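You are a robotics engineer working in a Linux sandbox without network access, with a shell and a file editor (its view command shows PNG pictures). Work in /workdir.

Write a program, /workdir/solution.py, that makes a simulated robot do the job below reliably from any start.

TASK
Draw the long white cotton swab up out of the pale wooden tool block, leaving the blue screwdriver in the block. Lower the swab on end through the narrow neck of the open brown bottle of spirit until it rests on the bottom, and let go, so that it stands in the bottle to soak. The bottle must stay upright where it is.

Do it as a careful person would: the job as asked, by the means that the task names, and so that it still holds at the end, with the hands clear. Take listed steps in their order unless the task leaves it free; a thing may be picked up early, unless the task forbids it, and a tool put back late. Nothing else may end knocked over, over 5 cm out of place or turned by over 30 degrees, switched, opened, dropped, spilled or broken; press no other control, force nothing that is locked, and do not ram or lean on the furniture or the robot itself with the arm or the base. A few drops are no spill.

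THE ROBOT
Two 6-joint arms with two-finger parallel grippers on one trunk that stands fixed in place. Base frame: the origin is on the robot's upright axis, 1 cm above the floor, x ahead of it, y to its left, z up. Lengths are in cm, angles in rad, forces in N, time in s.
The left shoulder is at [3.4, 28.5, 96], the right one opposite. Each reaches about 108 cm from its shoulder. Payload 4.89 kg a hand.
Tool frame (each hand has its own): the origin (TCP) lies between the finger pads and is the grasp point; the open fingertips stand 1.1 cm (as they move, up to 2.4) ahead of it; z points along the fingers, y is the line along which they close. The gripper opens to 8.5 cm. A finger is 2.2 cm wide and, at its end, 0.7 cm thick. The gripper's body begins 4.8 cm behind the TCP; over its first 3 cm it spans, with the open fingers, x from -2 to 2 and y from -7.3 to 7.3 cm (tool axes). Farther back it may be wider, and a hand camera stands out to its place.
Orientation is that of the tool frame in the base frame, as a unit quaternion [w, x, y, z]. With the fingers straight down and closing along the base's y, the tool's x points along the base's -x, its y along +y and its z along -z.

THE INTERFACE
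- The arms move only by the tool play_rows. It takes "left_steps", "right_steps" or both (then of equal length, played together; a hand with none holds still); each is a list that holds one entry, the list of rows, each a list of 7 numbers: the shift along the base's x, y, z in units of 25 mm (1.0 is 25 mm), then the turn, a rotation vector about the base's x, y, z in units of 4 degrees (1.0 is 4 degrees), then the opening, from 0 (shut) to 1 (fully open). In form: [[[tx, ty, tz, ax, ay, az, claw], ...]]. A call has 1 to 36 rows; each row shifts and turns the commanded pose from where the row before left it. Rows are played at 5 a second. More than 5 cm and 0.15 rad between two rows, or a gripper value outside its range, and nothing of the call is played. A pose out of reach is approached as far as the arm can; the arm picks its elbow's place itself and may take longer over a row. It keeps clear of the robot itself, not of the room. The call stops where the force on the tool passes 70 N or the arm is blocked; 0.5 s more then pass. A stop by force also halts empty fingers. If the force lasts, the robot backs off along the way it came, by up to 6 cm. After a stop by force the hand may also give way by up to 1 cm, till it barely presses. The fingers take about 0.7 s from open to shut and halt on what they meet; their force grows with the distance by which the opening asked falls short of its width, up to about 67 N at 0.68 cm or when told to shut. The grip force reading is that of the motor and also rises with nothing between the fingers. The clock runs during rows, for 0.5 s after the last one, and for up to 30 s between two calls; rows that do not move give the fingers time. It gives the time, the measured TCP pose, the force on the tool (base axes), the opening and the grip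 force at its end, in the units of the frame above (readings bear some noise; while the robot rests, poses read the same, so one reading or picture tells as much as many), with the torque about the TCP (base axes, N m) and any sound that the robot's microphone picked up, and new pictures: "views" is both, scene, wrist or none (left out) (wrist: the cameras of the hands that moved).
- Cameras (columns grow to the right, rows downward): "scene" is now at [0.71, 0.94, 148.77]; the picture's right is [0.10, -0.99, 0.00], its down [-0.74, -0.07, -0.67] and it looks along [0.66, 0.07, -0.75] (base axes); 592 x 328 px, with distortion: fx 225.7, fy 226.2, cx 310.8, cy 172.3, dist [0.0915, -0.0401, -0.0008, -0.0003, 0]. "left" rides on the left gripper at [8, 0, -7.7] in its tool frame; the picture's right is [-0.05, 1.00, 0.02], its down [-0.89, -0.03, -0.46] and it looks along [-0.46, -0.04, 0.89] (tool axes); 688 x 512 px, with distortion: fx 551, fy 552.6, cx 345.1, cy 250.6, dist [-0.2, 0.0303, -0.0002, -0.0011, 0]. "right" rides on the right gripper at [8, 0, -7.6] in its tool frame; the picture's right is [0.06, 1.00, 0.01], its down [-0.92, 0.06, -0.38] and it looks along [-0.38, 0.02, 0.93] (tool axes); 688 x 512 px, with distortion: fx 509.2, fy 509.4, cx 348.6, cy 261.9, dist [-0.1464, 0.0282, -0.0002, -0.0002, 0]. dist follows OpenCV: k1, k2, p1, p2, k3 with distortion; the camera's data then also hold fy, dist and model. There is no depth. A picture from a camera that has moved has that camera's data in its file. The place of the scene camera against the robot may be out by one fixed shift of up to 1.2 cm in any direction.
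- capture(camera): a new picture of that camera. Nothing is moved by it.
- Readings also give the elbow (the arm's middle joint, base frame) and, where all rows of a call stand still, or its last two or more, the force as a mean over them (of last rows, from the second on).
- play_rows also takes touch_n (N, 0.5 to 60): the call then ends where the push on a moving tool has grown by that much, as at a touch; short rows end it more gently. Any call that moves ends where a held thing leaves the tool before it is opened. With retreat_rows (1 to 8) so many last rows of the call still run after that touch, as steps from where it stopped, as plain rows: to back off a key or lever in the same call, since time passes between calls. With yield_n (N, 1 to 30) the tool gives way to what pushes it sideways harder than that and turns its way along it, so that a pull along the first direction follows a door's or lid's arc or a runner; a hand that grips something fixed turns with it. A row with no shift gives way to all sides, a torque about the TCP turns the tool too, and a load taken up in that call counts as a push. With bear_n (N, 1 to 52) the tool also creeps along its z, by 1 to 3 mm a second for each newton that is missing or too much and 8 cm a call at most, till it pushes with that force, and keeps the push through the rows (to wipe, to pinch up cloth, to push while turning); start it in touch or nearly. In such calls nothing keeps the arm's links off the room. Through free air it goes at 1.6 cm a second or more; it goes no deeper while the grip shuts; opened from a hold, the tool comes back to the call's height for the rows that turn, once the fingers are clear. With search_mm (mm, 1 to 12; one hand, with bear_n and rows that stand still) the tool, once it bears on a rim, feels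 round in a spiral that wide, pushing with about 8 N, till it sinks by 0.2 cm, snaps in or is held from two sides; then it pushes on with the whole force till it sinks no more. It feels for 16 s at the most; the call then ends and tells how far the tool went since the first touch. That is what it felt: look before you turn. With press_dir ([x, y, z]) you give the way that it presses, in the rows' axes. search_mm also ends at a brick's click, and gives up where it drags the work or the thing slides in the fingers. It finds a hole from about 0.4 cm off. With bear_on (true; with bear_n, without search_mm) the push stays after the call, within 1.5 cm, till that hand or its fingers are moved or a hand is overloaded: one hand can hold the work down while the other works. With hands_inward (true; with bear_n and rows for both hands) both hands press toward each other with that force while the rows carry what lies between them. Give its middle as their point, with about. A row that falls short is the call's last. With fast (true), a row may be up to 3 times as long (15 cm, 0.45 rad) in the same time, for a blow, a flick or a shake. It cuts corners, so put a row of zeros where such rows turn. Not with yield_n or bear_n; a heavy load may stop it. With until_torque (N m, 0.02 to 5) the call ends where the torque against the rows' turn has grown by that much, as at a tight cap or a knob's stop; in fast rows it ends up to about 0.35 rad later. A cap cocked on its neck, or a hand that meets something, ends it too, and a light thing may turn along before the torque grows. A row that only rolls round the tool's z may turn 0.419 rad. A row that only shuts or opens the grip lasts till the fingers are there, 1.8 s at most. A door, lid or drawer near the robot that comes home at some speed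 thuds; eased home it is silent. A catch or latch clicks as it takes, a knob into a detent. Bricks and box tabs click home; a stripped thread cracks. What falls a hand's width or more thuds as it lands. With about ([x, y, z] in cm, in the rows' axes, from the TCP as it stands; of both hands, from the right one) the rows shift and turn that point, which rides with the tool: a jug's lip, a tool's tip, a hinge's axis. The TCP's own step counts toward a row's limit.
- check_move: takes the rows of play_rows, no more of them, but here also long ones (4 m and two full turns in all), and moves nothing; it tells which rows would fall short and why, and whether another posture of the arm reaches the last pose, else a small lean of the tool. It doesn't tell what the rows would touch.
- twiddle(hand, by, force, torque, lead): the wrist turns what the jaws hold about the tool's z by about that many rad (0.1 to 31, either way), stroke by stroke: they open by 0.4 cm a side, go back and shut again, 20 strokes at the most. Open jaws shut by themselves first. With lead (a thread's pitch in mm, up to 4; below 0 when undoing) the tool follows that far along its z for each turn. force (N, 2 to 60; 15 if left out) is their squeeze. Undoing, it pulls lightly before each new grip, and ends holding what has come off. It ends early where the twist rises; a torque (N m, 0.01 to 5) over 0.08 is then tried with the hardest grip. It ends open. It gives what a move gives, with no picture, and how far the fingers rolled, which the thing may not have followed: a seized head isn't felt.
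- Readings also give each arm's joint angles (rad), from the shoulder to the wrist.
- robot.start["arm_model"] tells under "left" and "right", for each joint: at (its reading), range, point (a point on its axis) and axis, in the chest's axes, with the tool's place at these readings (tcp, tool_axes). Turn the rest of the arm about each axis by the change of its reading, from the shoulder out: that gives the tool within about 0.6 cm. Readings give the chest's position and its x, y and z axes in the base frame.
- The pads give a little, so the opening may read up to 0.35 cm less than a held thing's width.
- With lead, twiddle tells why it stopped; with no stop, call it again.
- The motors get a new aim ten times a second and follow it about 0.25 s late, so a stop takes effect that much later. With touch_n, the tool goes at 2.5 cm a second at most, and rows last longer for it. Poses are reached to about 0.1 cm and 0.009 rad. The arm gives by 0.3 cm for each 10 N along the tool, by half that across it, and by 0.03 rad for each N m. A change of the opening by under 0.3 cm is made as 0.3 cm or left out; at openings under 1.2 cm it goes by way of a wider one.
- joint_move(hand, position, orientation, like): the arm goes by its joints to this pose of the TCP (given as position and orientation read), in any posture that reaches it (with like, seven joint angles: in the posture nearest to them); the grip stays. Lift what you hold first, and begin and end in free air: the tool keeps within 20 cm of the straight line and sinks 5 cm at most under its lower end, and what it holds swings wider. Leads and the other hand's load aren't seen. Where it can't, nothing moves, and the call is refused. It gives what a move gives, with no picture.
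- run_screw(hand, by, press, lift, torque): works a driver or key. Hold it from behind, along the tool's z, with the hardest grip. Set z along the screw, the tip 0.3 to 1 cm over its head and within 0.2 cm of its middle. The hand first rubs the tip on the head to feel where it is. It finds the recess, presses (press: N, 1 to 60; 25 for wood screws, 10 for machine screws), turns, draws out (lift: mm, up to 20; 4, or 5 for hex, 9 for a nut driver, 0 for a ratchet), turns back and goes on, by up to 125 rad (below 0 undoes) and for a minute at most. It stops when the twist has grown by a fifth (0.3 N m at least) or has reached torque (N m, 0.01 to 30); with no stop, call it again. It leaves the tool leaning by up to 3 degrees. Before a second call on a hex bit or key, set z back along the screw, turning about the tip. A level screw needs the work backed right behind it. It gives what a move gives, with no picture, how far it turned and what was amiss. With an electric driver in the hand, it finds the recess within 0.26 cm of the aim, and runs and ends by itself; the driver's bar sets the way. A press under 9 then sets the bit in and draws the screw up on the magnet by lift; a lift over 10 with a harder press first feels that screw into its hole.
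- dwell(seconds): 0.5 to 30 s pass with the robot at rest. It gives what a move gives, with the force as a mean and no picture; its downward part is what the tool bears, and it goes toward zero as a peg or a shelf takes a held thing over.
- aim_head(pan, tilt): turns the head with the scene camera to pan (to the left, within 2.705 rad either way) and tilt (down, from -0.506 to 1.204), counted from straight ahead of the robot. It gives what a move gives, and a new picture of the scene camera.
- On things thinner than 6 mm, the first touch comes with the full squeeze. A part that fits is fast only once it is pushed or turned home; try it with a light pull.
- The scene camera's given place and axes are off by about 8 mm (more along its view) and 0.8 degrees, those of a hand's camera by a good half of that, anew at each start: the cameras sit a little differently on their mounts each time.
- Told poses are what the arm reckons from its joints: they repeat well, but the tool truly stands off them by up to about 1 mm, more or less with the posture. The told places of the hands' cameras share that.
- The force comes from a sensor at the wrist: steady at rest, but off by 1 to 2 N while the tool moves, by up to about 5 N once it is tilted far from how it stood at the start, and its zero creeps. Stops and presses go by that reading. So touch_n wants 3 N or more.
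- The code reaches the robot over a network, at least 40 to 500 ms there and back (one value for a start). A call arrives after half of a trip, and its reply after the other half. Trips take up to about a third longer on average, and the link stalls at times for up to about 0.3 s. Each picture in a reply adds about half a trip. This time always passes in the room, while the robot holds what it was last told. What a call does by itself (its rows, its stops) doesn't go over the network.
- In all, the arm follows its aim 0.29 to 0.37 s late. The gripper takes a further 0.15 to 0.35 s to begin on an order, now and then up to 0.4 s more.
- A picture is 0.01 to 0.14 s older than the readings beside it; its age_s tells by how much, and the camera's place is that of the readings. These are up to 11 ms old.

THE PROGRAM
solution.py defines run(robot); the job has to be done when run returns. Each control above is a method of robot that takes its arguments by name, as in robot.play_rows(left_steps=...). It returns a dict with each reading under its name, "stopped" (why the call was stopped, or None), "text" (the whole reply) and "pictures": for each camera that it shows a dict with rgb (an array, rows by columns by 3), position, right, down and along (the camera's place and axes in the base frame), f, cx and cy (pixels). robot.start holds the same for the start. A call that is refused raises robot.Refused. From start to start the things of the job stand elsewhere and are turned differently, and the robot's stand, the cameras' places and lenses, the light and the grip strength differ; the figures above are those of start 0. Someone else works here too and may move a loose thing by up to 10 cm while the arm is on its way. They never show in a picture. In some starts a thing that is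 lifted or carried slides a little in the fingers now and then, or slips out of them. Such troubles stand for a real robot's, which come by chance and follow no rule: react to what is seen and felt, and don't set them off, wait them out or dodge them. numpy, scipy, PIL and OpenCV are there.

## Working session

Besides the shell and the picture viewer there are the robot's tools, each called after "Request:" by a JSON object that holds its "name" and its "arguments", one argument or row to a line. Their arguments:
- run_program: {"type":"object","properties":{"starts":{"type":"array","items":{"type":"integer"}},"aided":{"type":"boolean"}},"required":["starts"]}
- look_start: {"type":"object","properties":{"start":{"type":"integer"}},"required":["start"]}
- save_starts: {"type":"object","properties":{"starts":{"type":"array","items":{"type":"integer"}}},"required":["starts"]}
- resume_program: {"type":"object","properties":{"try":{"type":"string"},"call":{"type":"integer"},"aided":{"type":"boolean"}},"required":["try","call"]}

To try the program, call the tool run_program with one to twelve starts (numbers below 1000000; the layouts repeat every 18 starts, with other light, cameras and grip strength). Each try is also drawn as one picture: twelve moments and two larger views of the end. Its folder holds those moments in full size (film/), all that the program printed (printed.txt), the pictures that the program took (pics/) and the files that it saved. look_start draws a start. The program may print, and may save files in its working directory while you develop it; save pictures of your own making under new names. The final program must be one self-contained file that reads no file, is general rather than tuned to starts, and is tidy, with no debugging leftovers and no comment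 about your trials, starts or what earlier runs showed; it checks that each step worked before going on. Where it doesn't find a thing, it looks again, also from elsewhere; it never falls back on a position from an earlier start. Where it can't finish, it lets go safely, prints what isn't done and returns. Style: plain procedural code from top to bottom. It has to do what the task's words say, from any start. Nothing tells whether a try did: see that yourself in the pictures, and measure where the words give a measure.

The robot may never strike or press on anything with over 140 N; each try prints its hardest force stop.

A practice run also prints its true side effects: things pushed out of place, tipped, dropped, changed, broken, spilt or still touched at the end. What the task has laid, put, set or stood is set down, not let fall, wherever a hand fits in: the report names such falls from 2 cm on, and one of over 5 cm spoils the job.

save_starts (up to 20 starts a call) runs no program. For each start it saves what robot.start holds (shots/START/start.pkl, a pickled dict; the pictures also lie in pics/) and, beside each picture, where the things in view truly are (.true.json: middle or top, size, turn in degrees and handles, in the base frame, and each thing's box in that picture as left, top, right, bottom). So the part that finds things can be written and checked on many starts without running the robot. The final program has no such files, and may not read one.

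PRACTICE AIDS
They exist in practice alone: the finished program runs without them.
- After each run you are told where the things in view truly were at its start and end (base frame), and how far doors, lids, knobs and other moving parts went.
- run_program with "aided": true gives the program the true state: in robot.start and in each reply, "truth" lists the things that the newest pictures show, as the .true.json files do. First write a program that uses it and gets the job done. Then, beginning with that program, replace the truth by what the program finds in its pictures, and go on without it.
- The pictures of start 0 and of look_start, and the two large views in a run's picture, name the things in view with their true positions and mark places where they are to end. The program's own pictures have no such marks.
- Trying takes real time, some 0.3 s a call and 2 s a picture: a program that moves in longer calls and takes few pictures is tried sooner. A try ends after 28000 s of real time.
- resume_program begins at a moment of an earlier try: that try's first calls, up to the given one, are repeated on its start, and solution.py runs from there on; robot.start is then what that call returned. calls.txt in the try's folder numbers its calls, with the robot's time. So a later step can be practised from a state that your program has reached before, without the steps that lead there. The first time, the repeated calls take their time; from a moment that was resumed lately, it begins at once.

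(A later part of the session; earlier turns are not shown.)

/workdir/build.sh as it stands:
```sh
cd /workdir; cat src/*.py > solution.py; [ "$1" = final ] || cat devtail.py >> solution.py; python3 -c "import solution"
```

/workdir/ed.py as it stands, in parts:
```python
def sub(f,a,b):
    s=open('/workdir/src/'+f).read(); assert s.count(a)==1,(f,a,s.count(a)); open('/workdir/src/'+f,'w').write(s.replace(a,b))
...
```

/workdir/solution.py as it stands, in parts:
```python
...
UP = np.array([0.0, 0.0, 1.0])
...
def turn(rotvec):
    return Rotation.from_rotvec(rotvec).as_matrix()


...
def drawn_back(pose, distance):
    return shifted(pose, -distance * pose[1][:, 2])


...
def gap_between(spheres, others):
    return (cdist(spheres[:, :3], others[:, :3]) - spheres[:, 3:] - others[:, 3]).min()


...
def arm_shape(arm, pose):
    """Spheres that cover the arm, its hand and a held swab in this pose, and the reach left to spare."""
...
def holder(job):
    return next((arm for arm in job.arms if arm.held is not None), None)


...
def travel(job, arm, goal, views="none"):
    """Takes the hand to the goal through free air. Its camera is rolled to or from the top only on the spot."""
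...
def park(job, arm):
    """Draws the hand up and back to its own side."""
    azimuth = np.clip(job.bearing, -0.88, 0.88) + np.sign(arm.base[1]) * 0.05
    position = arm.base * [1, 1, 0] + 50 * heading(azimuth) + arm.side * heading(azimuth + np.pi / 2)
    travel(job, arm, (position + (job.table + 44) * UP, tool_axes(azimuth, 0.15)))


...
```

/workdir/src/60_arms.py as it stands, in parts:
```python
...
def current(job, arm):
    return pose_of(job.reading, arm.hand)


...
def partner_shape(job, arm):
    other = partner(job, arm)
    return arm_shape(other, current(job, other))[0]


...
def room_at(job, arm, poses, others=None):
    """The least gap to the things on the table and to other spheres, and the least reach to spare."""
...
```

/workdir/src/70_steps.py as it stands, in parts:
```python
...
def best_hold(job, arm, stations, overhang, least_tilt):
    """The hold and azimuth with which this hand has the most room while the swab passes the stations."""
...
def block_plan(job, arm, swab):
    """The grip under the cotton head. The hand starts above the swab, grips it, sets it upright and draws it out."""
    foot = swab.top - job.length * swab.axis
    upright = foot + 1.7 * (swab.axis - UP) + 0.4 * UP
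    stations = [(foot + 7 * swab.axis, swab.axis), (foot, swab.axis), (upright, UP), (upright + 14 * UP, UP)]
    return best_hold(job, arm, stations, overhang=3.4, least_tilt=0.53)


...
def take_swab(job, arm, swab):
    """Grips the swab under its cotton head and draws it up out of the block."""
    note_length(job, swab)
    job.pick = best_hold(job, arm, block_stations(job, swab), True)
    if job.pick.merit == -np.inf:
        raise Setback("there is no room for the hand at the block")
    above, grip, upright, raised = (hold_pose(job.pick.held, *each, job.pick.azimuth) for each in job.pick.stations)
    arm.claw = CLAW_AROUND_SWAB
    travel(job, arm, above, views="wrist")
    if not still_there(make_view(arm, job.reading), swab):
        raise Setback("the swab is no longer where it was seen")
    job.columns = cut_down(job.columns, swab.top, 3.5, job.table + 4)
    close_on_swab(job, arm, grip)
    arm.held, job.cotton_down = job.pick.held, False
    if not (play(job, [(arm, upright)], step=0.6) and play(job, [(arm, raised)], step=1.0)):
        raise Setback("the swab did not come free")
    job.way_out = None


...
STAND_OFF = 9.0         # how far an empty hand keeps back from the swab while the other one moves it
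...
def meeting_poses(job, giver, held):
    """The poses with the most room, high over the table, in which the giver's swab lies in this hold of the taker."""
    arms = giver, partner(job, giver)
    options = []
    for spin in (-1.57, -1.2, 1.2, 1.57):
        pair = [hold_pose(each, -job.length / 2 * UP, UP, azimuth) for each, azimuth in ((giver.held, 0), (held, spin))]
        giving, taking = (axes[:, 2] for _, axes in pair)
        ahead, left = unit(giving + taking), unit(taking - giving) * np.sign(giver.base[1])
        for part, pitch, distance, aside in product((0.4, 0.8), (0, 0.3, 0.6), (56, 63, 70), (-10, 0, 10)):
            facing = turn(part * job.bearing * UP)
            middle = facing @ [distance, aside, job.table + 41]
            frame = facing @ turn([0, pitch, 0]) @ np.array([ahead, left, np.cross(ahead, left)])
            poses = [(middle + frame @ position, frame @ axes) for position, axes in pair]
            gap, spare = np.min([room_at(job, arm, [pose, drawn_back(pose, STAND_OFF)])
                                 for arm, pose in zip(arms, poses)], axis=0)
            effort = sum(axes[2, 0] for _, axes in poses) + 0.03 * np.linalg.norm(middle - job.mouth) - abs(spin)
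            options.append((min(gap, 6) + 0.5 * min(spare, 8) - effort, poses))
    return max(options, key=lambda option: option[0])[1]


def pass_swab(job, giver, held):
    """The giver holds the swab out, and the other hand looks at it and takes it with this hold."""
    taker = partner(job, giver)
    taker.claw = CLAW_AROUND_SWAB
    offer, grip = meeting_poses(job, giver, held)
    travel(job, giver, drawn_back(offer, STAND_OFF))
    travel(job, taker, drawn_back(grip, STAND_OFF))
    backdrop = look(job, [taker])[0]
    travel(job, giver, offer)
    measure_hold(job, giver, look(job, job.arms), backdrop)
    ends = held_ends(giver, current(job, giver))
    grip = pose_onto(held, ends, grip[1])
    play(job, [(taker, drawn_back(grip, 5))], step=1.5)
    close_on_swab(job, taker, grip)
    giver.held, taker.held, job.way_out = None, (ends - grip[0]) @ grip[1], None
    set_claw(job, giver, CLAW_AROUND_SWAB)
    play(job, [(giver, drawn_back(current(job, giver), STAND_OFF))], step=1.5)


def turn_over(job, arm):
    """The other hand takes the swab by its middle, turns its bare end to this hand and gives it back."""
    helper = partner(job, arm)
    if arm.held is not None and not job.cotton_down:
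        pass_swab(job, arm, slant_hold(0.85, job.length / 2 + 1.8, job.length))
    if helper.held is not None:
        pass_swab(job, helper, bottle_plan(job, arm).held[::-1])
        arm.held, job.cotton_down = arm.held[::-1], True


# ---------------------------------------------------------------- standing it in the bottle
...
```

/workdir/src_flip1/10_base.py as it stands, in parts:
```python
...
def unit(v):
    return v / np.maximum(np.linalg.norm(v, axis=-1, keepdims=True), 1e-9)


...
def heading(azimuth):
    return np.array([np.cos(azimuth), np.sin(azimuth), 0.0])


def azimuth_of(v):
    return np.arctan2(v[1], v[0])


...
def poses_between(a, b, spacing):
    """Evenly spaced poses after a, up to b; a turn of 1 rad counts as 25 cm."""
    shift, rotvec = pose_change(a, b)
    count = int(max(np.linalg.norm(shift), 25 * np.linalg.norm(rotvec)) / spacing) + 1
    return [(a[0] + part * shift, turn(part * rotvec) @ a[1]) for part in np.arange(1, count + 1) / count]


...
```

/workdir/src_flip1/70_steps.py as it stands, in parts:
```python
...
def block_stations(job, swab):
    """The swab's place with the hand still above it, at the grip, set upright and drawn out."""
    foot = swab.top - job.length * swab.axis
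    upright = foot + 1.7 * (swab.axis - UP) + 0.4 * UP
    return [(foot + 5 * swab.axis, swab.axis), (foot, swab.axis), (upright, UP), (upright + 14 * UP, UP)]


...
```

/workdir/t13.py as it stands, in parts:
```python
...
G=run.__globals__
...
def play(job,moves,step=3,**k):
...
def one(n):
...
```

```bash
cd /workdir && cat ed.py && python3 - <<'E'
from ed import *
sub('src/70_steps.py','job.pick = best_hold(job, arm, block_stations(job, swab), True)','job.pick = block_plan(job, arm, swab)')
sub('src/70_steps.py','for spin in (-1.57, -1.2, 1.2, 1.57):','for spin in (-2.25, 2.25):')
sub('src/70_steps.py',' + 0.03 * np.linalg.norm(middle - job.mouth) - abs(spin)',' + 0.03 * np.linalg.norm(middle - job.mouth)')
E
sh build.sh && time python3 t13.py; cat hook_track.py hook_shuttle.py trk.py
```

```text
def sub(f,a,b):
    s=open('/workdir/src/'+f).read(); assert s.count(a)==1,(f,a,s.count(a)); open('/workdir/src/'+f,'w').write(s.replace(a,b))
def between(f,a,b,new):
    s=open('/workdir/src/'+f).read(); i=s.index(a); j=s.index(b,i) if b else len(s); open('/workdir/src/'+f,'w').write(s[:i]+new+s[j:])
0 126 r there is no free way for the right hand 45 49 n 8 1.6@[ 70 -11]z-0.3 min 1.0 sw 5.8 tb 9.8 sp 8.4 w 0.77 64 carry 72 cpu 1
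1 127 r ok 40 20 n 18 1.3@[ 69 -13]z-0.3 2.7@[69 -9]z-0.2 min 0.8 sw 5.8 tb 3.3 sp 0.2 w 0.95 124 carry 99 cpu 1
2 128 l ok 35 20 n 21 1.3@[70 -3]z-0.3 2.7@[69  5]z-0.2 min 0.8 sw 5.8 tb 3.3 sp 0.7 w 0.95 124 carry 86 cpu 1
3 129 l ok 30 35 n 22 1.8@[ 70 -10]z-0.3 3.5@[70  8]z-0.3 min 1.1 sw 3.9 tb 3.3 sp 3.0 w 0.93 140 carry 95 cpu 4
4 112 r ok 30 44 n 19 1.9@[ 69 -15]z-0.5 3.6@[ 71 -10]z-0.3 min 1.1 sw 5.8 tb 3.3 sp 2.8 w 0.91 150 carry 122 cpu 1
5 113 r ok 40 25 n 18 1.4@[ 67 -20]z-0.5 2.8@[69 -8]z-0.3 min 0.8 sw 5.8 tb 3.3 sp 0.6 w 0.95 119 carry 131 cpu 1
6 114 l ok 30 30 n 24 1.8@[71 -4]z-0.3 3.4@[69 11]z-0.3 min 1.0 sw 5.2 tb 3.3 sp 1.3 w 0.94 135 carry 117 cpu 1
7 115 l ok 45 25 n 21 1.7@[70 -1]z-0.3 3.5@[69  7]z-0.3 min 1.0 sw 5.8 tb 3.3 sp 0.8 w 0.94 130 carry 93 cpu 1
8 116 r there is no free way for the left hand 30 49 n 7 1.7@[ 70 -12]z-0.3 min 1.0 sw 5.8 tb 5.6 sp 6.4 w 0.44 51 carry 53 cpu 4
9 117 r ok 30 20 n 20 1.2@[ 70 -13]z-0.3 2.6@[69 -9]z-0.2 min 0.8 sw 5.8 tb 3.3 sp 0.3 w 0.95 124 carry 108 cpu 1
10 118 r ok 30 25 n 18 1.0@[70 -9]z-0.3 2.2@[69 -6]z-0.3 min 0.7 sw 5.8 tb 3.3 sp 1.6 w 0.94 130 carry 106 cpu 1
11 119 l there is no free way for the left hand 30 20 n 18 1.3@[ 70 -12]z-0.3 2.7@[69  6]z-0.2 min 0.8 sw 3.4 tb 10.5 sp 0.5 w 0.95 124 carry 87 cpu 5
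12 120 r ok 35 25 n 20 1.5@[ 70 -11]z-0.3 3.0@[69 -9]z-0.3 min 0.9 sw 5.8 tb 3.3 sp 0.8 w 0.94 130 carry 104 cpu 1
13 121 r ok 35 20 n 18 1.3@[70 -8]z-0.3 2.7@[69 -7]z-0.2 min 0.8 sw 5.8 tb 3.3 sp 0.5 w 0.95 124 carry 98 cpu 1
14 122 r there is no free way for the right hand 45 49 n 8 1.7@[ 69 -13]z-0.3 min 1.0 sw 5.8 tb 10.1 sp 8.5 w 0.77 64 carry 73 cpu 1
15 123 r ok 30 20 n 18 1.2@[ 70 -11]z-0.3 2.6@[ 68 -10]z-0.2 min 0.8 sw 5.8 tb 3.3 sp 0.2 w 0.95 124 carry 92 cpu 1
16 124 l ok 30 44 n 21 1.6@[71 -7]z-0.3 3.1@[71  9]z-0.3 min 0.9 sw 3.0 tb 3.3 sp 5.4 w 0.91 150 carry 115 cpu 1
17 125 l ok 30 30 n 18 1.1@[70  9]z-0.3 2.4@[69 12]z-0.3 min 0.7 sw 5.8 tb 3.3 sp 1.7 w 0.94 135 carry 102 cpu 1

_TRACK=[]
_play=play
def play(job,moves,step=3.0,**o):
    h=holder(job)
    if h is not None and len(moves)==1 and moves[0][0] is h and 'touch_n' not in o:
        for pose in poses_between(current(job,h),moves[0][1],14)[:-1]:
            _play(job,[(h,pose)],step); _track(job)
    r=_play(job,moves,step,**o); _track(job); return r
def _track(job):
    h=holder(job)
    if h is None: return
    r=job.robot._r.capture(camera=h.hand)
    s=[t for t in r.get('truth',[]) if t['name']=='cotton swab' and 'centre' in t]
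    p,A=current(job,h)
    print(f"{job.reading['clock']:.0f}{h.hand[0]}",job.reading[h.hand+'_opening'],'g',_fmt(np.round(-A[2],1)),_fmt((np.array(s[0]['centre'])-p)@A) if s else None,_fmt(np.round(p)),file=open('track.txt','a'))

_pass=pass_swab
def pass_swab(job,giver,offer,held,axes):
    a=drawn_back(offer,STAND_OFF); travel(job,giver,a)
    b=a[0]-6*heading(azimuth_of(a[1][:,2]))-4*UP, turn(0.15*a[1][:,2])@a[1]
    for _ in range(5):
        play(job,[(giver,b)],2.0); play(job,[(giver,a)],2.0)
    _pass(job,giver,offer,held,axes)
import sys,glob,re,numpy as np
from an import natural,R
for d in natural(glob.glob(f'runs/{sys.argv[1]}*')):
    o=[];last=None;ph=None;pl=None
    for l in open(d+'/track.txt'):
        t=l.split()[0]; B=re.findall(r'\[[^]]*\]',l)
        if len(B)<3: continue
        c=np.array(eval(B[1]))[[0,2]]
        if t[-1]!=ph: o.append((f'..{pl}' if pl else '')+'\n   '); last=None; ph=t[-1]
        if last is None or np.linalg.norm(c-last)>.17: o.append(f'{t}({l.split()[1]}){R(c,2)}'); last=c
        pl=t
    print(d,' '.join(o),'..',pl)Traceback (most recent call last):
  File "<stdin>", line 2, in <module>
  File "/workdir/ed.py", line 2, in sub
    s=open('/workdir/src/'+f).read(); assert s.count(a)==1,(f,a,s.count(a)); open('/workdir/src/'+f,'w').write(s.replace(a,b))
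      ~~~~^^^^^^^^^^^^^^^^^^^
FileNotFoundError: [Errno 2] No such file or directory: '/workdir/src/src/70_steps.py'

real	0m17.212s
user	0m31.793s
sys	0m1.891s
```

```bash
cd /workdir && python3 - <<'E'
from ed import *
sub('70_steps.py','job.pick = best_hold(job, arm, block_stations(job, swab), True)','job.pick = block_plan(job, arm, swab)')
sub('70_steps.py','for spin in (-1.57, -1.2, 1.2, 1.57):','for spin in (-2.25, 2.25):')
sub('70_steps.py',' + 0.03 * np.linalg.norm(middle - job.mouth) - abs(spin)',' + 0.03 * np.linalg.norm(middle - job.mouth)')
E
sh build.sh && time python3 t13.py
```

```text
0 126 r ok 45 20 n 18 2.5@[ 70 -10]z-0.4 3.3@[68 -9]z-0.3 min 2.3 sw 6.1 tb 3.3 sp 5.5 w 0.91 116 carry 96 cpu 1
1 127 r ok 40 20 n 18 2.3@[ 70 -13]z-0.4 2.6@[68 -9]z-0.3 min 1.8 sw 6.1 tb 3.3 sp 6.1 w 0.91 116 carry 98 cpu 1
2 128 l ok 35 20 n 21 2.3@[70 -3]z-0.4 2.6@[69  5]z-0.3 min 1.8 sw 6.1 tb 3.3 sp 6.8 w 0.90 116 carry 89 cpu 1
3 129 l ok 30 35 n 15 2.5@[ 70 -11]z-0.5 3.4@[68 -1]z-0.0 min 2.5 sw 6.0 tb 3.3 sp 1.1 w 0.94 117 carry 74 cpu 1
4 112 r ok 30 44 n 14 2.5@[ 69 -15]z-0.5 3.5@[ 68 -14]z0.0 min 2.5 sw 6.1 tb 3.3 sp 2.8 w 0.87 123 carry 108 cpu 1
5 113 r ok 40 25 n 18 2.4@[ 68 -20]z-0.4 2.8@[68 -8]z-0.3 min 2.0 sw 6.1 tb 3.3 sp 2.6 w 0.89 110 carry 131 cpu 1
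6 114 l ok 30 30 n 16 2.5@[71 -4]z-0.5 3.4@[68  5]z0.0 min 2.4 sw 6.0 tb 3.3 sp 1.0 w 0.94 114 carry 84 cpu 1
7 115 l ok 45 25 n 22 2.5@[70 -1]z-0.4 3.5@[69  8]z-0.3 min 2.4 sw 6.1 tb 3.3 sp 8.2 w 0.90 119 carry 88 cpu 1
8 116 r ok 30 20 n 20 2.5@[ 70 -12]z-0.5 3.4@[ 65 -20]z-0.3 min 2.4 sw 6.1 tb 3.3 sp 2.1 w 0.91 106 carry 170 cpu 1
9 117 r ok 30 20 n 19 2.3@[ 70 -12]z-0.5 2.6@[68 -9]z-0.3 min 1.9 sw 6.1 tb 3.3 sp 2.8 w 0.91 116 carry 106 cpu 1
10 118 r ok 30 25 n 14 2.0@[70 -8]z-0.5 2.2@[68 -7]z-0.0 min 1.6 sw 6.1 tb 3.3 sp 2.3 w 0.93 111 carry 106 cpu 1
11 119 l there is no free way for the right hand 30 49 n 6 2.4@[ 70 -13]z-0.5 min 1.9 sw 6.1 tb 10.5 sp 15.3 w 0.61 67 carry 43 cpu 2
12 120 r ok 35 25 n 20 2.5@[ 70 -11]z-0.4 3.0@[ 69 -10]z-0.3 min 2.2 sw 6.1 tb 3.3 sp 2.6 w 0.89 119 carry 104 cpu 1
13 121 r ok 35 20 n 18 2.4@[70 -8]z-0.4 2.7@[69 -7]z-0.3 min 1.9 sw 6.1 tb 3.3 sp 6.5 w 0.91 116 carry 97 cpu 1
14 122 r ok 45 20 n 18 2.5@[ 69 -16]z-0.4 3.5@[68 -5]z-0.3 min 2.4 sw 6.1 tb 3.3 sp 1.7 w 0.91 106 carry 121 cpu 1
15 123 r ok 30 20 n 18 2.3@[ 69 -14]z-0.5 2.6@[ 68 -10]z-0.3 min 1.8 sw 6.1 tb 3.3 sp 6.0 w 0.91 116 carry 96 cpu 1
16 124 l ok 30 44 n 15 2.5@[71 -7]z-0.5 3.0@[69  1]z0.0 min 2.3 sw 5.9 tb 3.3 sp 2.8 w 0.93 123 carry 94 cpu 1
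17 125 l ok 30 30 n 14 2.2@[70  9]z-0.5 2.4@[67 12]z0.0 min 1.7 sw 6.0 tb 3.3 sp 3.4 w 0.92 114 carry 102 cpu 1
real	0m11.175s
user	0m21.019s
sys	0m0.706s
```

```bash
cd /workdir && python3 t13.py all | grep -v ' ok ' ; ls jobs | wc -l; cat > t19.py <<'E'
import sys; sys.argv=sys.argv[:2]
from t13 import *
def parts(arm,pose):
    position, axes = pose
    centre = position - arm.tool * axes[:, 2]
    span = max(np.linalg.norm((centre - arm.base)[:2]), abs(arm.side))
    swing = azimuth_of(centre - arm.base) - np.arcsin(arm.side / span)
    across = heading(swing + np.pi / 2)
    link = unit(np.cross(axes[:, 2], across))
    wrist = centre - arm.wrist * link - arm.side * across
    stretch = np.linalg.norm(wrist - arm.base)
    return np.round([arm.upper + arm.fore - 1.2 - stretch, stretch - 25, span - 25,80 * (0.97 + np.sign(arm.base[1]) * swing),150 * (0.95 - abs(axes[:, 2] @ across)), 200 * (0.97 - axes[:, 0] @ link)],1)
_r=G['route']
def route(job,arm,goal):
    w=_r(job,arm,goal); o=partner_shape(job,arm)
    print(arm.hand,np.round(goal[0]),'z',np.round(goal[1][:,2],2),'x',np.round(goal[1][:,0],2),parts(arm,goal),np.round(room_at(job,arm,[goal],o),1),w and len(w))
    if w is None:
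        for p in poses_between(current(job,arm),goal,5): print('   ',np.round(p[0]),np.round(p[1][:,2],2),parts(arm,p),np.round(room_at(job,arm,[p],o),1))
    return w
G['route']=route
print(one(int(sys.argv[1])))
E
python3 t19.py 119
```

```text
11 29 l there is no free way for the right hand 30 49 n 6 2.3@[ 70 -13]z-0.5 min 1.8 sw 6.1 tb 9.4 sp 15.5 w 0.61 67 carry 43 cpu 3
11 101 l there is no free way for the right hand 30 49 n 6 2.3@[ 70 -13]z-0.5 min 1.8 sw 6.1 tb 9.9 sp 15.6 w 0.61 67 carry 43 cpu 3
11 119 l there is no free way for the right hand 30 49 n 6 2.4@[ 70 -13]z-0.5 min 1.9 sw 6.1 tb 10.5 sp 15.3 w 0.61 67 carry 43 cpu 3
41
right [ 57. -32. 114.] z [ 0.15 -0.01 -0.99] x [-0.99  0.07 -0.15] [ 26.3  29.2  23.3  83.3 142.5 394. ] [31.7 23.3] 1
left [ 61.  -4. 118.] z [ 0.66 -0.59 -0.46] x [ 0.04  0.64 -0.77] [ 30.6  24.9  25.   44.1 102.2 350.6] [16.8 24.9] 1
right [ 64. -18. 114.] z [ 0.68  0.57 -0.46] x [ 0.19 -0.74 -0.64] [ 40.   15.5  17.7  83.   50.7 270.7] [ 5.7 15.5] 1
left [ 67.  -9. 114.] z [ 0.66 -0.59 -0.46] x [ 0.04  0.64 -0.77] [ 24.9  30.6  33.   40.6 107.7 353.2] [ 1.9 24.9] 1
right [ 65.  -8. 115.] z [ 0.44  0.85 -0.29] x [-0.14 -0.26 -0.96] [ 34.3  21.2  25.2  77.7  15.5 368.4] [-1.4 15.5] None
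    [ 69. -11. 111.] [ 0.62  0.65 -0.44] [ 34.6  20.9  25.1  75.1  48.5 306.6] [ 1.9 20.9]
    [ 68. -10. 112.] [ 0.56  0.72 -0.41] [ 34.4  21.1  25.1  76.3  35.7 327.5] [ 1.6 21.1]
    [ 66.  -9. 113.] [ 0.5   0.79 -0.36] [ 34.4  21.1  25.2  77.2  24.6 348.2] [ 0.1 21.1]
    [ 65.  -8. 115.] [ 0.44  0.85 -0.29] [ 34.3  21.2  25.2  77.7  15.5 368.4] [-1.4 15.5]
11 119 l there is no free way for the right hand 30 49 n 6 2.4@[ 70 -13]z-0.5 min 1.9 sw 6.1 tb 10.5 sp 15.3 w 0.61 67 carry 43 cpu 4
```

```bash
cd /workdir && python3 - <<'E'
from ed import *
sub('70_steps.py','''    travel(job, giver, drawn_back(offer, STAND_OFF))
    travel(job, taker, drawn_back(grip, STAND_OFF))
''','''    waits = [(giver, drawn_back(offer, STAND_OFF)), (taker, drawn_back(grip, STAND_OFF))]
    gaps = [gap_between(arm_shape(arm, pose)[0], partner_shape(job, arm)) for arm, pose in waits]
    for index in np.argsort(gaps)[::-1]:
        travel(job, *waits[index])
''')
E
cat > hook_shuttle.py <<'E'

_pass=pass_swab
def _shuttle(job,giver):
    a=current(job,giver)
    b=a[0]-6*heading(azimuth_of(a[1][:,2]))+4*UP, turn(0.15*a[1][:,2])@a[1]
    for _ in range(4):
        play(job,[(giver,b)],2.0); play(job,[(giver,a)],2.0)
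def pass_swab(job,giver,held):
    if giver is job.worker: _shuttle(job,giver)
    _pass(job,giver,held)
    _shuttle(job,holder(job))
E
sh build.sh && python3 t13.py all | grep -v ' ok '; cat hook_track.py hook_shuttle.py >> solution.py
```

```text
11 29 l there is no free way for the left hand 30 20 n 15 2.3@[ 70 -13]z-0.5 2.6@[69  6]z-0.3 min 1.8 sw 5.9 tb 9.4 sp 6.7 w 0.91 116 carry 60 cpu 3
11 101 l there is no free way for the left hand 30 20 n 15 2.3@[ 70 -13]z-0.5 2.5@[69  6]z-0.3 min 1.8 sw 5.9 tb 9.9 sp 6.8 w 0.90 116 carry 60 cpu 3
11 119 l there is no free way for the left hand 30 20 n 15 2.4@[ 70 -13]z-0.5 2.7@[69  6]z-0.3 min 1.9 sw 5.9 tb 10.5 sp 6.5 w 0.91 116 carry 60 cpu 3
```

```bash
cd /workdir && sh build.sh; python3 t19.py 119; python3 t19.py 128;  python3 t19.py 127
```

```text
right [ 57. -32. 114.] z [ 0.15 -0.01 -0.99] x [-0.99  0.07 -0.15] [ 26.3  29.2  23.3  83.3 142.5 394. ] [31.7 23.3] 1
right [ 64. -18. 114.] z [ 0.68  0.57 -0.46] x [ 0.19 -0.74 -0.64] [ 40.   15.5  17.7  83.   50.7 270.7] [23.7 15.5] 1
left [ 61.  -4. 118.] z [ 0.66 -0.59 -0.46] x [ 0.04  0.64 -0.77] [ 30.6  24.9  25.   44.1 102.2 350.6] [ 5.7 24.9] 1
left [ 67.  -9. 114.] z [ 0.66 -0.59 -0.46] x [ 0.04  0.64 -0.77] [ 24.9  30.6  33.   40.6 107.7 353.2] [ 1.9 24.9] 1
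left [ 65.  14. 116.] z [ 0.42 -0.86 -0.29] x [-0.91 -0.38 -0.18] [ 35.4  20.1  24.4  87.7   6.5 351.8] [17.6  6.5] 1
right [ 65.  -8. 115.] z [ 0.44  0.85 -0.29] x [-0.14 -0.26 -0.96] [ 34.3  21.2  25.2  77.7  15.5 368.4] [14.1 15.5] 1
right [ 65.  -8. 115.] z [ 0.44  0.85 -0.29] x [-0.49  0.5   0.71] [ 34.3  21.2  25.2  77.7  15.5 130.7] [ 9.8 15.5] 1
right [ 65.  -8. 115.] z [ 0.44  0.85 -0.29] x [-0.14 -0.26 -0.96] [ 34.3  21.2  25.2  77.7  15.5 368.4] [14.1 15.5] 1
right [ 69.  -1. 112.] z [ 0.44  0.85 -0.29] x [-0.14 -0.26 -0.96] [ 28.4  27.1  31.4  66.3  26.2 379.2] [ 8.2 26.2] 1
right [ 69.  -1. 112.] z [ 0.44  0.85 -0.29] x [-0.49  0.5   0.71] [ 28.4  27.1  31.4  66.3  26.2 107.7] [ 4.4 26.2] 1
left [ 70. -11.  99.] z [ 0.27 -0.22 -0.94] x [-0.73  0.59 -0.34] [ 12.8  42.7  49.4  36.8 133.6 391.3] [-4.2 12.8] None
    [ 69.   4. 111.] [ 0.36 -0.83 -0.42] [ 28.7  26.8  32.1  70.7  22.7 359.7] [ 5.4 22.7]
    [ 69.   1. 109.] [ 0.31 -0.78 -0.55] [ 26.4  29.1  34.6  65.7  34.  379.4] [ 5.5 26.4]
    [ 69.  -1. 107.] [ 0.28 -0.7  -0.66] [ 23.8  31.7  37.2  60.2  49.  388.9] [ 2.9 23.8]
    [ 69.  -3. 105.] [ 0.25 -0.6  -0.76] [ 21.1  34.4  40.   54.5  67.1 393. ] [-0.2 21.1]
    [ 69.  -6. 103.] [ 0.24 -0.48 -0.84] [ 18.3  37.2  43.   48.6  87.7 394. ] [-1.9 18.3]
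    [ 70.  -8. 101.] [ 0.25 -0.35 -0.9 ] [ 15.6  39.9  46.1  42.6 110.2 393.2] [-2.8 15.6]
    [ 70. -11.  99.] [ 0.27 -0.22 -0.94] [ 12.8  42.7  49.4  36.8 133.6 391.3] [-4.2 12.8]
11 119 l there is no free way for the left hand 30 20 n 15 2.4@[ 70 -13]z-0.5 2.7@[69  6]z-0.3 min 1.9 sw 5.9 tb 10.5 sp 6.5 w 0.91 116 carry 60 cpu 4
right [ 57. -33. 116.] z [ 0.15 -0.01 -0.99] x [-0.99  0.08 -0.15] [ 24.8  30.7  23.3  84.4 142.5 394. ] [26.3 23.3] 1
left [ 61.   5. 120.] z [ 0.64 -0.62 -0.45] x [ 0.07  0.63 -0.77] [ 34.1  21.4  20.2  61.7  69.7 332. ] [26.7 20.2] 1
right [ 64.  -9. 116.] z [ 0.67  0.59 -0.45] x [ 0.16 -0.71 -0.69] [ 35.9  19.6  21.   66.7  69.  305.3] [ 6.2 19.6] 1
left [ 67.  -0. 116.] z [ 0.64 -0.62 -0.45] x [ 0.07  0.63 -0.77] [ 29.1  26.4  28.   54.8  79.7 338.9] [ 1.9 26.4] 1
left [ 65.  13. 118.] z [ 0.41 -0.87 -0.29] x [-0.91 -0.37 -0.18] [ 34.   21.5  24.9  86.4   6.8 350.8] [7.9 6.8] 1
right [ 65.  -9. 117.] z [ 0.45  0.84 -0.29] x [-0.14 -0.26 -0.96] [ 34.   21.5  24.7  78.7  15.4 368.2] [14.  15.4] 1
right [ 65.  -9. 117.] z [ 0.45  0.84 -0.29] x [-0.49  0.51  0.71] [ 34.   21.5  24.7  78.7  15.4 131.1] [ 9.8 15.4] 1
right [ 65.  -9. 117.] z [ 0.45  0.84 -0.29] x [-0.14 -0.26 -0.96] [ 34.   21.5  24.7  78.7  15.4 368.2] [14.  15.4] 1
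right [ 69.  -1. 114.] z [ 0.45  0.84 -0.29] x [-0.14 -0.26 -0.96] [ 28.3  27.2  30.9  67.2  26.1 379.2] [ 8.1 26.1] 1
right [ 69.  -1. 114.] z [ 0.45  0.84 -0.29] x [-0.49  0.51  0.71] [ 28.3  27.2  30.9  67.2  26.1 107.7] [ 4.4 26.1] 1
left [ 72.  -3. 101.] z [ 0.28 -0.19 -0.94] x [-0.78  0.53 -0.34] [ 14.6  40.9  46.8  45.2 132.8 390.8] [ 1.8 14.6] 1
right [ 65.  -9. 117.] z [ 0.45  0.84 -0.29] x [-0.14 -0.26 -0.96] [ 34.   21.5  24.7  78.7  15.4 368.2] [ 1.2 15.4] 2
right [ 66. -17. 100.] z [ 0.4   0.52 -0.75] x [-0.46 -0.6  -0.66] [ 35.7  19.8  26.9  79.3  63.  333.6] [ 6.7 19.8] 1
2 128 l ok 35 20 n 19 2.3@[70 -3]z-0.4 2.6@[69  5]z-0.3 min 1.8 sw 5.9 tb 3.3 sp 6.8 w 0.90 116 carry 77 cpu 1
left [ 56.  28. 117.] z [ 0.15 -0.   -0.99] x [-0.99  0.02 -0.15] [ 23.7  31.8  23.3  76.1 142.5 394. ] [26.2 23.3] 1
right [ 60. -20. 122.] z [ 0.67  0.6  -0.44] x [ 0.05 -0.63 -0.78] [ 39.2  16.3  13.6  91.   37.5 298.6] [28.7 13.6] 1
left [ 64.  -7. 117.] z [ 0.6  -0.67 -0.44] x [ 0.2   0.66 -0.73] [ 27.5  28.   29.3  46.2  84.8 329. ] [ 6.6 27.5] 1
right [ 66. -15. 118.] z [ 0.67  0.6  -0.44] x [ 0.05 -0.63 -0.78] [ 35.4  20.1  20.8  79.2  51.1 317.3] [ 1.9 20.1] 1
left [ 65.   5. 118.] z [ 0.41 -0.87 -0.29] x [-0.12  0.27 -0.96] [ 31.2  24.3  27.   73.7  15.8 368.9] [18.4 15.8] 1
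left [ 65.   5. 118.] z [ 0.41 -0.87 -0.29] x [-0.52 -0.48  0.71] [ 31.2  24.3  27.   73.7  15.8 129.8] [14.4 15.8] 1
right [ 64. -17. 119.] z [ 0.45  0.84 -0.29] x [-0.89  0.42 -0.18] [ 35.5  20.   22.5  92.    6.1 353.8] [9.8 6.1] 1
left [ 65.   5. 118.] z [ 0.41 -0.87 -0.29] x [-0.12  0.27 -0.96] [ 31.2  24.3  27.   73.7  15.8 368.9] [14.  15.8] 1
left [ 69.  -3. 115.] z [ 0.41 -0.87 -0.29] x [-0.12  0.27 -0.96] [ 25.6  29.9  33.2  62.8  26.1 379.2] [ 8.1 25.6] 1
left [ 69.  -3. 115.] z [ 0.41 -0.87 -0.29] x [-0.52 -0.48  0.71] [ 25.6  29.9  33.2  62.8  26.1 107.8] [ 4.4 25.6] 1
right [ 75. -16. 103.] z [ 0.32  0.12 -0.94] x [-0.88 -0.33 -0.34] [ 20.3  35.2  39.9  65.3 132.2 390.4] [ 3.3 20.3] 1
left [ 65.   5. 118.] z [ 0.41 -0.87 -0.29] x [-0.12  0.27 -0.96] [ 31.2  24.3  27.   73.7  15.8 368.9] [14.2 15.8] 1
left [ 74.  -1. 100.] z [ 0.11 -0.58 -0.81] x [-0.16  0.79 -0.59] [ 16.1  39.4  46.8  59.3  61.9 291.7] [ 7.  16.1] 1
1 127 r ok 40 20 n 18 2.3@[ 70 -13]z-0.4 2.6@[68 -9]z-0.3 min 1.8 sw 6.1 tb 3.3 sp 6.1 w 0.91 116 carry 98 cpu 1
```

```bash
cd /workdir && python3 - <<'E'
from ed import *
sub('70_steps.py','''    travel(job, giver, offer)
''','''    play(job, [(giver, offer)], step=1.5)
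''')
sub('70_steps.py','''        arm.held, job.cotton_down = arm.held[::-1], True
''','''        arm.held, job.cotton_down = arm.held[::-1], True
        park(job, helper)
''')
E
sh build.sh && python3 t13.py all | cut -c1-150 | awk '{print}' | sort -k1,1n | awk 'NR%2==1 || $4!="ok"'; cat hook_track.py hook_shuttle.py >> solution.py
```

```text
0 108 r ok 45 20 n 18 2.5@[ 70 -10]z-0.4 3.1@[68 -9]z-0.3 min 2.1 sw 5.1 tb 3.3 sp 5.7 w 0.91 116 carry 96 cpu 1
0 36 r ok 45 20 n 18 2.5@[ 70 -10]z-0.4 3.4@[68 -9]z-0.3 min 2.3 sw 5.1 tb 3.3 sp 5.5 w 0.91 116 carry 95 cpu 1
1 127 r ok 40 20 n 18 2.3@[ 70 -13]z-0.4 2.6@[68 -9]z-0.3 min 1.8 sw 5.1 tb 3.3 sp 6.1 w 0.91 116 carry 98 cpu 1
2 110 l ok 35 20 n 18 2.2@[70 -3]z-0.4 2.5@[69  5]z-0.3 min 1.7 sw 5.1 tb 3.3 sp 6.9 w 0.90 116 carry 78 cpu 1
3 111 l ok 30 35 n 15 2.5@[ 70 -11]z-0.5 3.4@[68 -1]z0.0 min 2.5 sw 5.7 tb 3.3 sp 3.4 w 0.93 117 carry 74 cpu 1
4 112 r ok 30 44 n 15 2.5@[ 69 -15]z-0.5 3.5@[ 68 -14]z0.0 min 2.5 sw 6.2 tb 3.3 sp 2.8 w 0.86 123 carry 108 cpu 1
6 114 l ok 30 30 n 15 2.5@[71 -4]z-0.5 3.4@[68  5]z0.0 min 2.4 sw 5.7 tb 3.3 sp 3.1 w 0.93 114 carry 84 cpu 1
7 25 l ok 45 20 n 18 2.5@[70 -1]z-0.4 3.3@[68  8]z-0.3 min 2.3 sw 5.1 tb 3.3 sp 5.9 w 0.91 116 carry 76 cpu 1
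9 117 r ok 30 20 n 19 2.3@[ 70 -12]z-0.5 2.6@[68 -9]z-0.3 min 1.9 sw 5.1 tb 3.3 sp 2.8 w 0.91 116 carry 106 cpu 1
10 118 r ok 30 25 n 15 2.0@[70 -8]z-0.5 2.2@[68 -7]z-0.0 min 1.6 sw 6.2 tb 3.3 sp 5.2 w 0.91 111 carry 106 cpu 1
11 101 l ok 30 20 n 18 2.3@[ 70 -13]z-0.5 2.5@[69  6]z-0.3 min 1.8 sw 5.1 tb 3.3 sp 6.8 w 0.90 116 carry 82 cpu 1
11 29 l ok 30 20 n 18 2.3@[ 70 -13]z-0.5 2.6@[69  6]z-0.3 min 1.8 sw 5.1 tb 3.3 sp 6.7 w 0.91 116 carry 82 cpu 1
12 120 r ok 35 25 n 20 2.5@[ 70 -11]z-0.4 3.0@[ 69 -10]z-0.3 min 2.2 sw 5.1 tb 3.3 sp 2.6 w 0.89 119 carry 104 cpu 1
13 103 r ok 45 20 n 18 2.4@[70 -9]z-0.4 2.8@[69 -7]z-0.3 min 1.9 sw 5.1 tb 3.3 sp 6.4 w 0.91 116 carry 97 cpu 1
13 31 r ok 30 20 n 18 2.4@[70 -8]z-0.5 2.7@[69 -7]z-0.3 min 1.9 sw 5.1 tb 3.3 sp 5.0 w 0.91 116 carry 97 cpu 1
14 122 r ok 45 20 n 18 2.5@[ 69 -16]z-0.4 3.5@[68 -5]z-0.3 min 2.4 sw 5.1 tb 3.3 sp 1.7 w 0.91 106 carry 121 cpu 1
15 105 r ok 30 20 n 18 2.3@[ 69 -14]z-0.5 2.7@[ 68 -10]z-0.3 min 1.9 sw 5.1 tb 3.3 sp 5.9 w 0.91 116 carry 96 cpu 1
15 33 r ok 30 20 n 18 2.3@[ 69 -14]z-0.5 2.6@[ 68 -10]z-0.3 min 1.8 sw 5.1 tb 3.3 sp 6.0 w 0.91 116 carry 95 cpu 1
16 124 l ok 30 44 n 15 2.5@[71 -7]z-0.5 3.0@[69  1]z0.0 min 2.3 sw 5.7 tb 3.3 sp 5.4 w 0.90 123 carry 94 cpu 1
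17 107 l ok 30 30 n 15 2.1@[70  9]z-0.5 2.3@[67 12]z0.0 min 1.7 sw 6.0 tb 3.3 sp 3.1 w 0.90 114 carry 101 cpu 1
17 35 l ok 30 30 n 15 2.2@[70  9]z-0.5 2.3@[67 12]z0.0 min 1.7 sw 6.0 tb 3.3 sp 3.9 w 0.90 114 carry 102 cpu 1
```

Request:
{"name": "run_program", "arguments": {
  "starts": [116,132,133],
  "aided": true
}}

```text
start 116: the program ran to its end; ended at 263 s after 169 calls; force stops 0; side effects: none; picture: runs/023_start116/film.png
truly, at the start (base frame, cm): book middle [53.4, -60.3, 89.9], turned -4.0 degrees; wooden tool block middle [74.9, -51.9, 81.7], turned -68.0 degrees; small screwdriver middle [79.6, -50.0, 86.5], turned -48.0 degrees; yellow polishing cloth middle [76.5, -7.8, 79.7], its own corners [[65.6, 1.6, 79.7], [67.0, -18.1, 79.7], [86.8, -16.7, 79.7], [85.3, 2.9, 79.7]], 100% lying open
truly, at the end (base frame, cm): cotton swab middle [65.8, -94.5, 87.9], turned -45.0 degrees; spirit bottle top [65.8, -94.0, 80.0], turned 132.0 degrees; book middle [53.4, -60.3, 89.9], turned -4.0 degrees
truly, parts that move: chrome diamond lighter snuffer lid turns from 0 (shut) to 95 (open) degrees: -0 at the start, -0 to -0 on the way, -0 at the end; chrome diamond lighter roller turns from 0 (shut) to 360 (open) degrees: 0 at the start, 0 to 0 on the way, 0 at the end
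The swab stands in the bottle.

start 132: the program ran to its end; ended at 240 s after 149 calls; force stops 0; side effects: none; picture: runs/023_start132/film.png
truly, at the start (base frame, cm): cotton swab middle [88.6, 22.6, 87.2], turned 126.0 degrees; spirit bottle top [84.7, 1.7, 79.2], turned 119.0 degrees; book middle [67.5, 20.1, 88.9], turned 156.0 degrees; felt polishing block middle [80.0, 55.4, 80.2], turned -31.0 degrees; toothbrush middle [83.7, 36.2, 79.7], turned 41.0 degrees; yellow polishing cloth middle [60.2, 56.5, 78.8], its own corners [[46.0, 55.1, 78.9], [61.1, 42.6, 78.8], [73.8, 57.7, 78.9], [58.6, 70.2, 78.9]], 100% lying open; filling cradle middle [90.3, 52.9, 80.3], turned -40.0 degrees; small screwdriver middle [96.2, 29.1, 85.6], turned -34.0 degrees; polish tin lid middle [85.0, 62.1, 80.5], turned -40.0 degrees; spirit bottle middle [84.7, 1.7, 85.4], turned 119.0 degrees; metal polish tin middle [85.0, 62.1, 79.7], turned -40.0 degrees; wooden tool block middle [92.2, 26.2, 80.9], turned -54.0 degrees; glass soaking dish middle [99.0, 47.9, 80.9], turned -44.0 degrees; ribbed steel lighter snuffer lid middle [90.7, 70.0, 86.5], turned to -0.0 degrees (shut 0.0, open 95.0); brass barley lighter snuffer lid middle [86.3, 73.9, 86.5], turned to -0.0 degrees (shut 0.0, open 95.0); black enamel lighter middle [95.1, 65.7, 83.6], turned -47.0 degrees
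truly, at the end (base frame, cm): cotton swab middle [84.7, 1.9, 87.0], turned -29.0 degrees; spirit bottle top [84.7, 1.7, 79.2], turned 119.0 degrees; book middle [67.5, 20.1, 88.9], turned 156.0 degrees
truly, parts that move: ribbed steel lighter snuffer lid turns from 0 (shut) to 95 (open) degrees: -0 at the start, -0 to -0 on the way, -0 at the end; brass barley lighter snuffer lid turns from 0 (shut) to 95 (open) degrees: -0 at the start, -0 to -0 on the way, -0 at the end
The swab stands in the bottle.

start 133: the program ran to its end; ended at 244 s after 158 calls; force stops 0; side effects: none; picture: runs/023_start133/film.png
truly, at the start (base frame, cm): spirit bottle top [76.4, -1.5, 79.8], turned -115.0 degrees; pen pot middle [70.2, 21.4, 84.5], turned -177.0 degrees; book middle [92.4, -15.9, 91.9], turned -45.0 degrees; yellow polishing cloth middle [66.4, 42.3, 79.4], its own corners [[52.1, 43.0, 79.5], [65.3, 28.3, 79.4], [80.1, 41.5, 79.5], [66.9, 56.2, 79.4]], 100% lying open; spirit bottle middle [76.4, -1.5, 86.0], turned -115.0 degrees; toothbrush middle [83.9, 15.7, 80.2], turned 42.0 degrees; felt polishing block middle [86.7, 37.9, 80.6], turned -71.0 degrees; spirit bottle cap middle [100.1, -37.1, 80.2], turned -82.0 degrees
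truly, at the end (base frame, cm): cotton swab middle [76.5, -1.1, 87.7], turned -28.0 degrees; spirit bottle top [76.4, -1.5, 79.8], turned -115.0 degrees; pen pot middle [70.2, 21.4, 84.5], turned -177.0 degrees
The swab stands in the bottle.
```

```bash
cd /workdir && python3 trk.py 023; cat runs/023_start116/notes.txt | cut -c1-260 | grep -v 'bottles_in\|top_near\|heads_near'
```

```text
runs/023_start116 
    68r(0.24)[2.1, 5.08] ..113r
    119l(0.24)[-1.78, 0.08] 155l(0.24)[-1.93, 0.18] ..168l
    175r(0.24)[2.18, 8.57] .. 249r
runs/023_start132 
    54l(0.25)[2.02, 5.44] 83l(0.25)[2.21, 5.28] ..100l
    107r(0.25)[-1.64, 0.31] 121r(0.25)[-1.6, 0.14] 143r(0.25)[-1.72, 0.28] ..155r
    163l(0.25)[3.28, 7.81] 223l(0.25)[3.02, 7.93] .. 225l
runs/023_start133 
    51l(0.25)[2.81, 4.6] ..97l
    104r(0.25)[-1.73, 0.32] ..156r
    163l(0.25)[2.16, 8.45] 224l(0.25)[2.0, 8.39] .. 230l
[2] camera_error -> [0.07, 0.09, 0.46] 
[2] camera_error -> [-0.03, 0.36, 0.48] 
[6] standing_swab -> [71.45, -56.14, 94.78] 
[10] standing_swab -> None 
[10] survey -> {top=[71.45, -56.14, 94.78] axis=[0.0, 0.0, 1.0]} ([65.97, -94.49, 92.19], 12.87, 79.32)
[10] choose_worker -> right 
[13] measure_bottle -> None ([65.62, -94.04, 92.83], 12.87, 79.32)
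[15] swab_between -> None 
[16] swab_between -> None 
[17] swab_between -> {top=[70.89, -55.57, 95.83] axis=[0.05, -0.11, 0.99]} 
[17] measure_swab -> {top=[70.89, -55.57, 95.83] axis=[0.05, -0.11, 0.99]} 
[20] close_on_swab -> None ((left, None, 8.53, (0.40, -0.20, 0.50)), (right, None, 0.24, (-0.40, 0.10, 0.20)))
[22] take_swab -> None ((left, None, 8.53, (0.20, -0.20, 0.70)), (right, [[-2.02, 0.0, -1.53], [6.14, 0.0, 12.39]], 0.24, (-0.20, -0.30, -0.50)))
[38] stick_line -> {view=view:left clarity=0.47 end=[73.63, -13.8, 114.03]} 
[38] stick_line -> {view=view:right clarity=0.98 end=[75.05, -13.83, 113.37]} 
[38] measure_hold -> True [[-2.17, -0.03, -1.54], [6.82, -0.03, 11.78]][65.62, -94.04, 92.83]
[41] close_on_swab -> None ((left, None, 0.24, (-0.80, -0.20, 2.00)), (right, [[-2.17, -0.03, -1.54], [6.82, -0.03, 11.78]], 0.24, (-1.30, -2.50, 1.00)))
[43] pass_swab -> None ((left, [[-7.66, -0.0, -5.07], [4.41, -0.0, 5.54]], 0.24, (-1.80, -0.30, 1.30)), (right, None, 3.40, (-0.60, -2.40, 1.10)))
[62] stick_line -> {view=view:left clarity=0.81 end=None} 
[62] stick_line -> {view=view:right clarity=0.47 end=[66.42, -19.9, 122.99]} 
[62] measure_hold -> True [[-7.9, 0.02, -4.84], [4.65, 0.03, 5.16]][65.62, -94.04, 92.83]
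[65] close_on_swab -> None ((left, [[-7.9, 0.02, -4.84], [4.65, 0.03, 5.16]], 0.24, (-3.10, -0.40, 1.40)), (right, None, 0.24, (-0.70, -3.30, 2.00)))
[67] pass_swab -> None ((left, None, 3.40, (-2.10, -0.90, 0.60)), (right, [[4.96, 0.0, 15.81], [-0.54, 0.0, 0.74]], 0.24, (-1.10, -2.70, 2.10)))
[88] mouth_near -> [66.09, -94.81, 91.77] 
[88] mouth_near -> [65.53, -93.96, 93.28] 
[88] stick_line -> {view=view:left clarity=0.75 end=[65.89, -93.96, 94.5]} 
[88] stick_line -> {view=view:right clarity=0.99 end=[65.61, -94.05, 94.8]} 
[88] measure_hold -> True [[-0.58, 0.0, 0.76], [4.99, -0.08, 15.8]][65.68, -94.07, 92.79]
[88] off_centre -> 0.11 
[88] centre_over_mouth -> True 
[91] mouth_near -> [66.49, -97.6, 90.58] 
[91] mouth_near -> [65.56, -93.84, 93.18] 
[91] stick_line -> {view=view:left clarity=0.74 end=None} 
[91] stick_line -> {view=view:right clarity=0.99 end=None} 
[91] measure_hold -> True [[-0.54, 0.02, 0.74], [4.89, -0.12, 15.84]][65.77, -94.05, 92.76]
[91] off_centre -> 0.08 
[91] enter_neck -> True 
[93] t=247.5 STOP [(8.53, [-1.7, -0.7, 1.0]), (0.24, [-0.4, -0.5, 0.6])] ["stopped in row 18 (right hand): the force on the tool changed by as much as was asked; the commanded pose now lies on the row's li"]
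[94] t=248.9 STOP [(8.53, [-1.6, -0.8, 0.9]), (0.24, [-0.2, -0.5, 0.5])] ["stopped in row 4 (right hand): the force on the tool changed by as much as was asked; the commanded pose now lies on the row's lin"]
[94] lower_to_bottom -> None 
[96] let_go -> None 
[97] mouth_near -> [66.53, -97.7, 90.55] 
[97] stick_line -> {view=view:left clarity=0.96 end=[66.32, -97.73, 88.35]} 
[97] stands_in_bottle -> True 
[99] cpu 16
```

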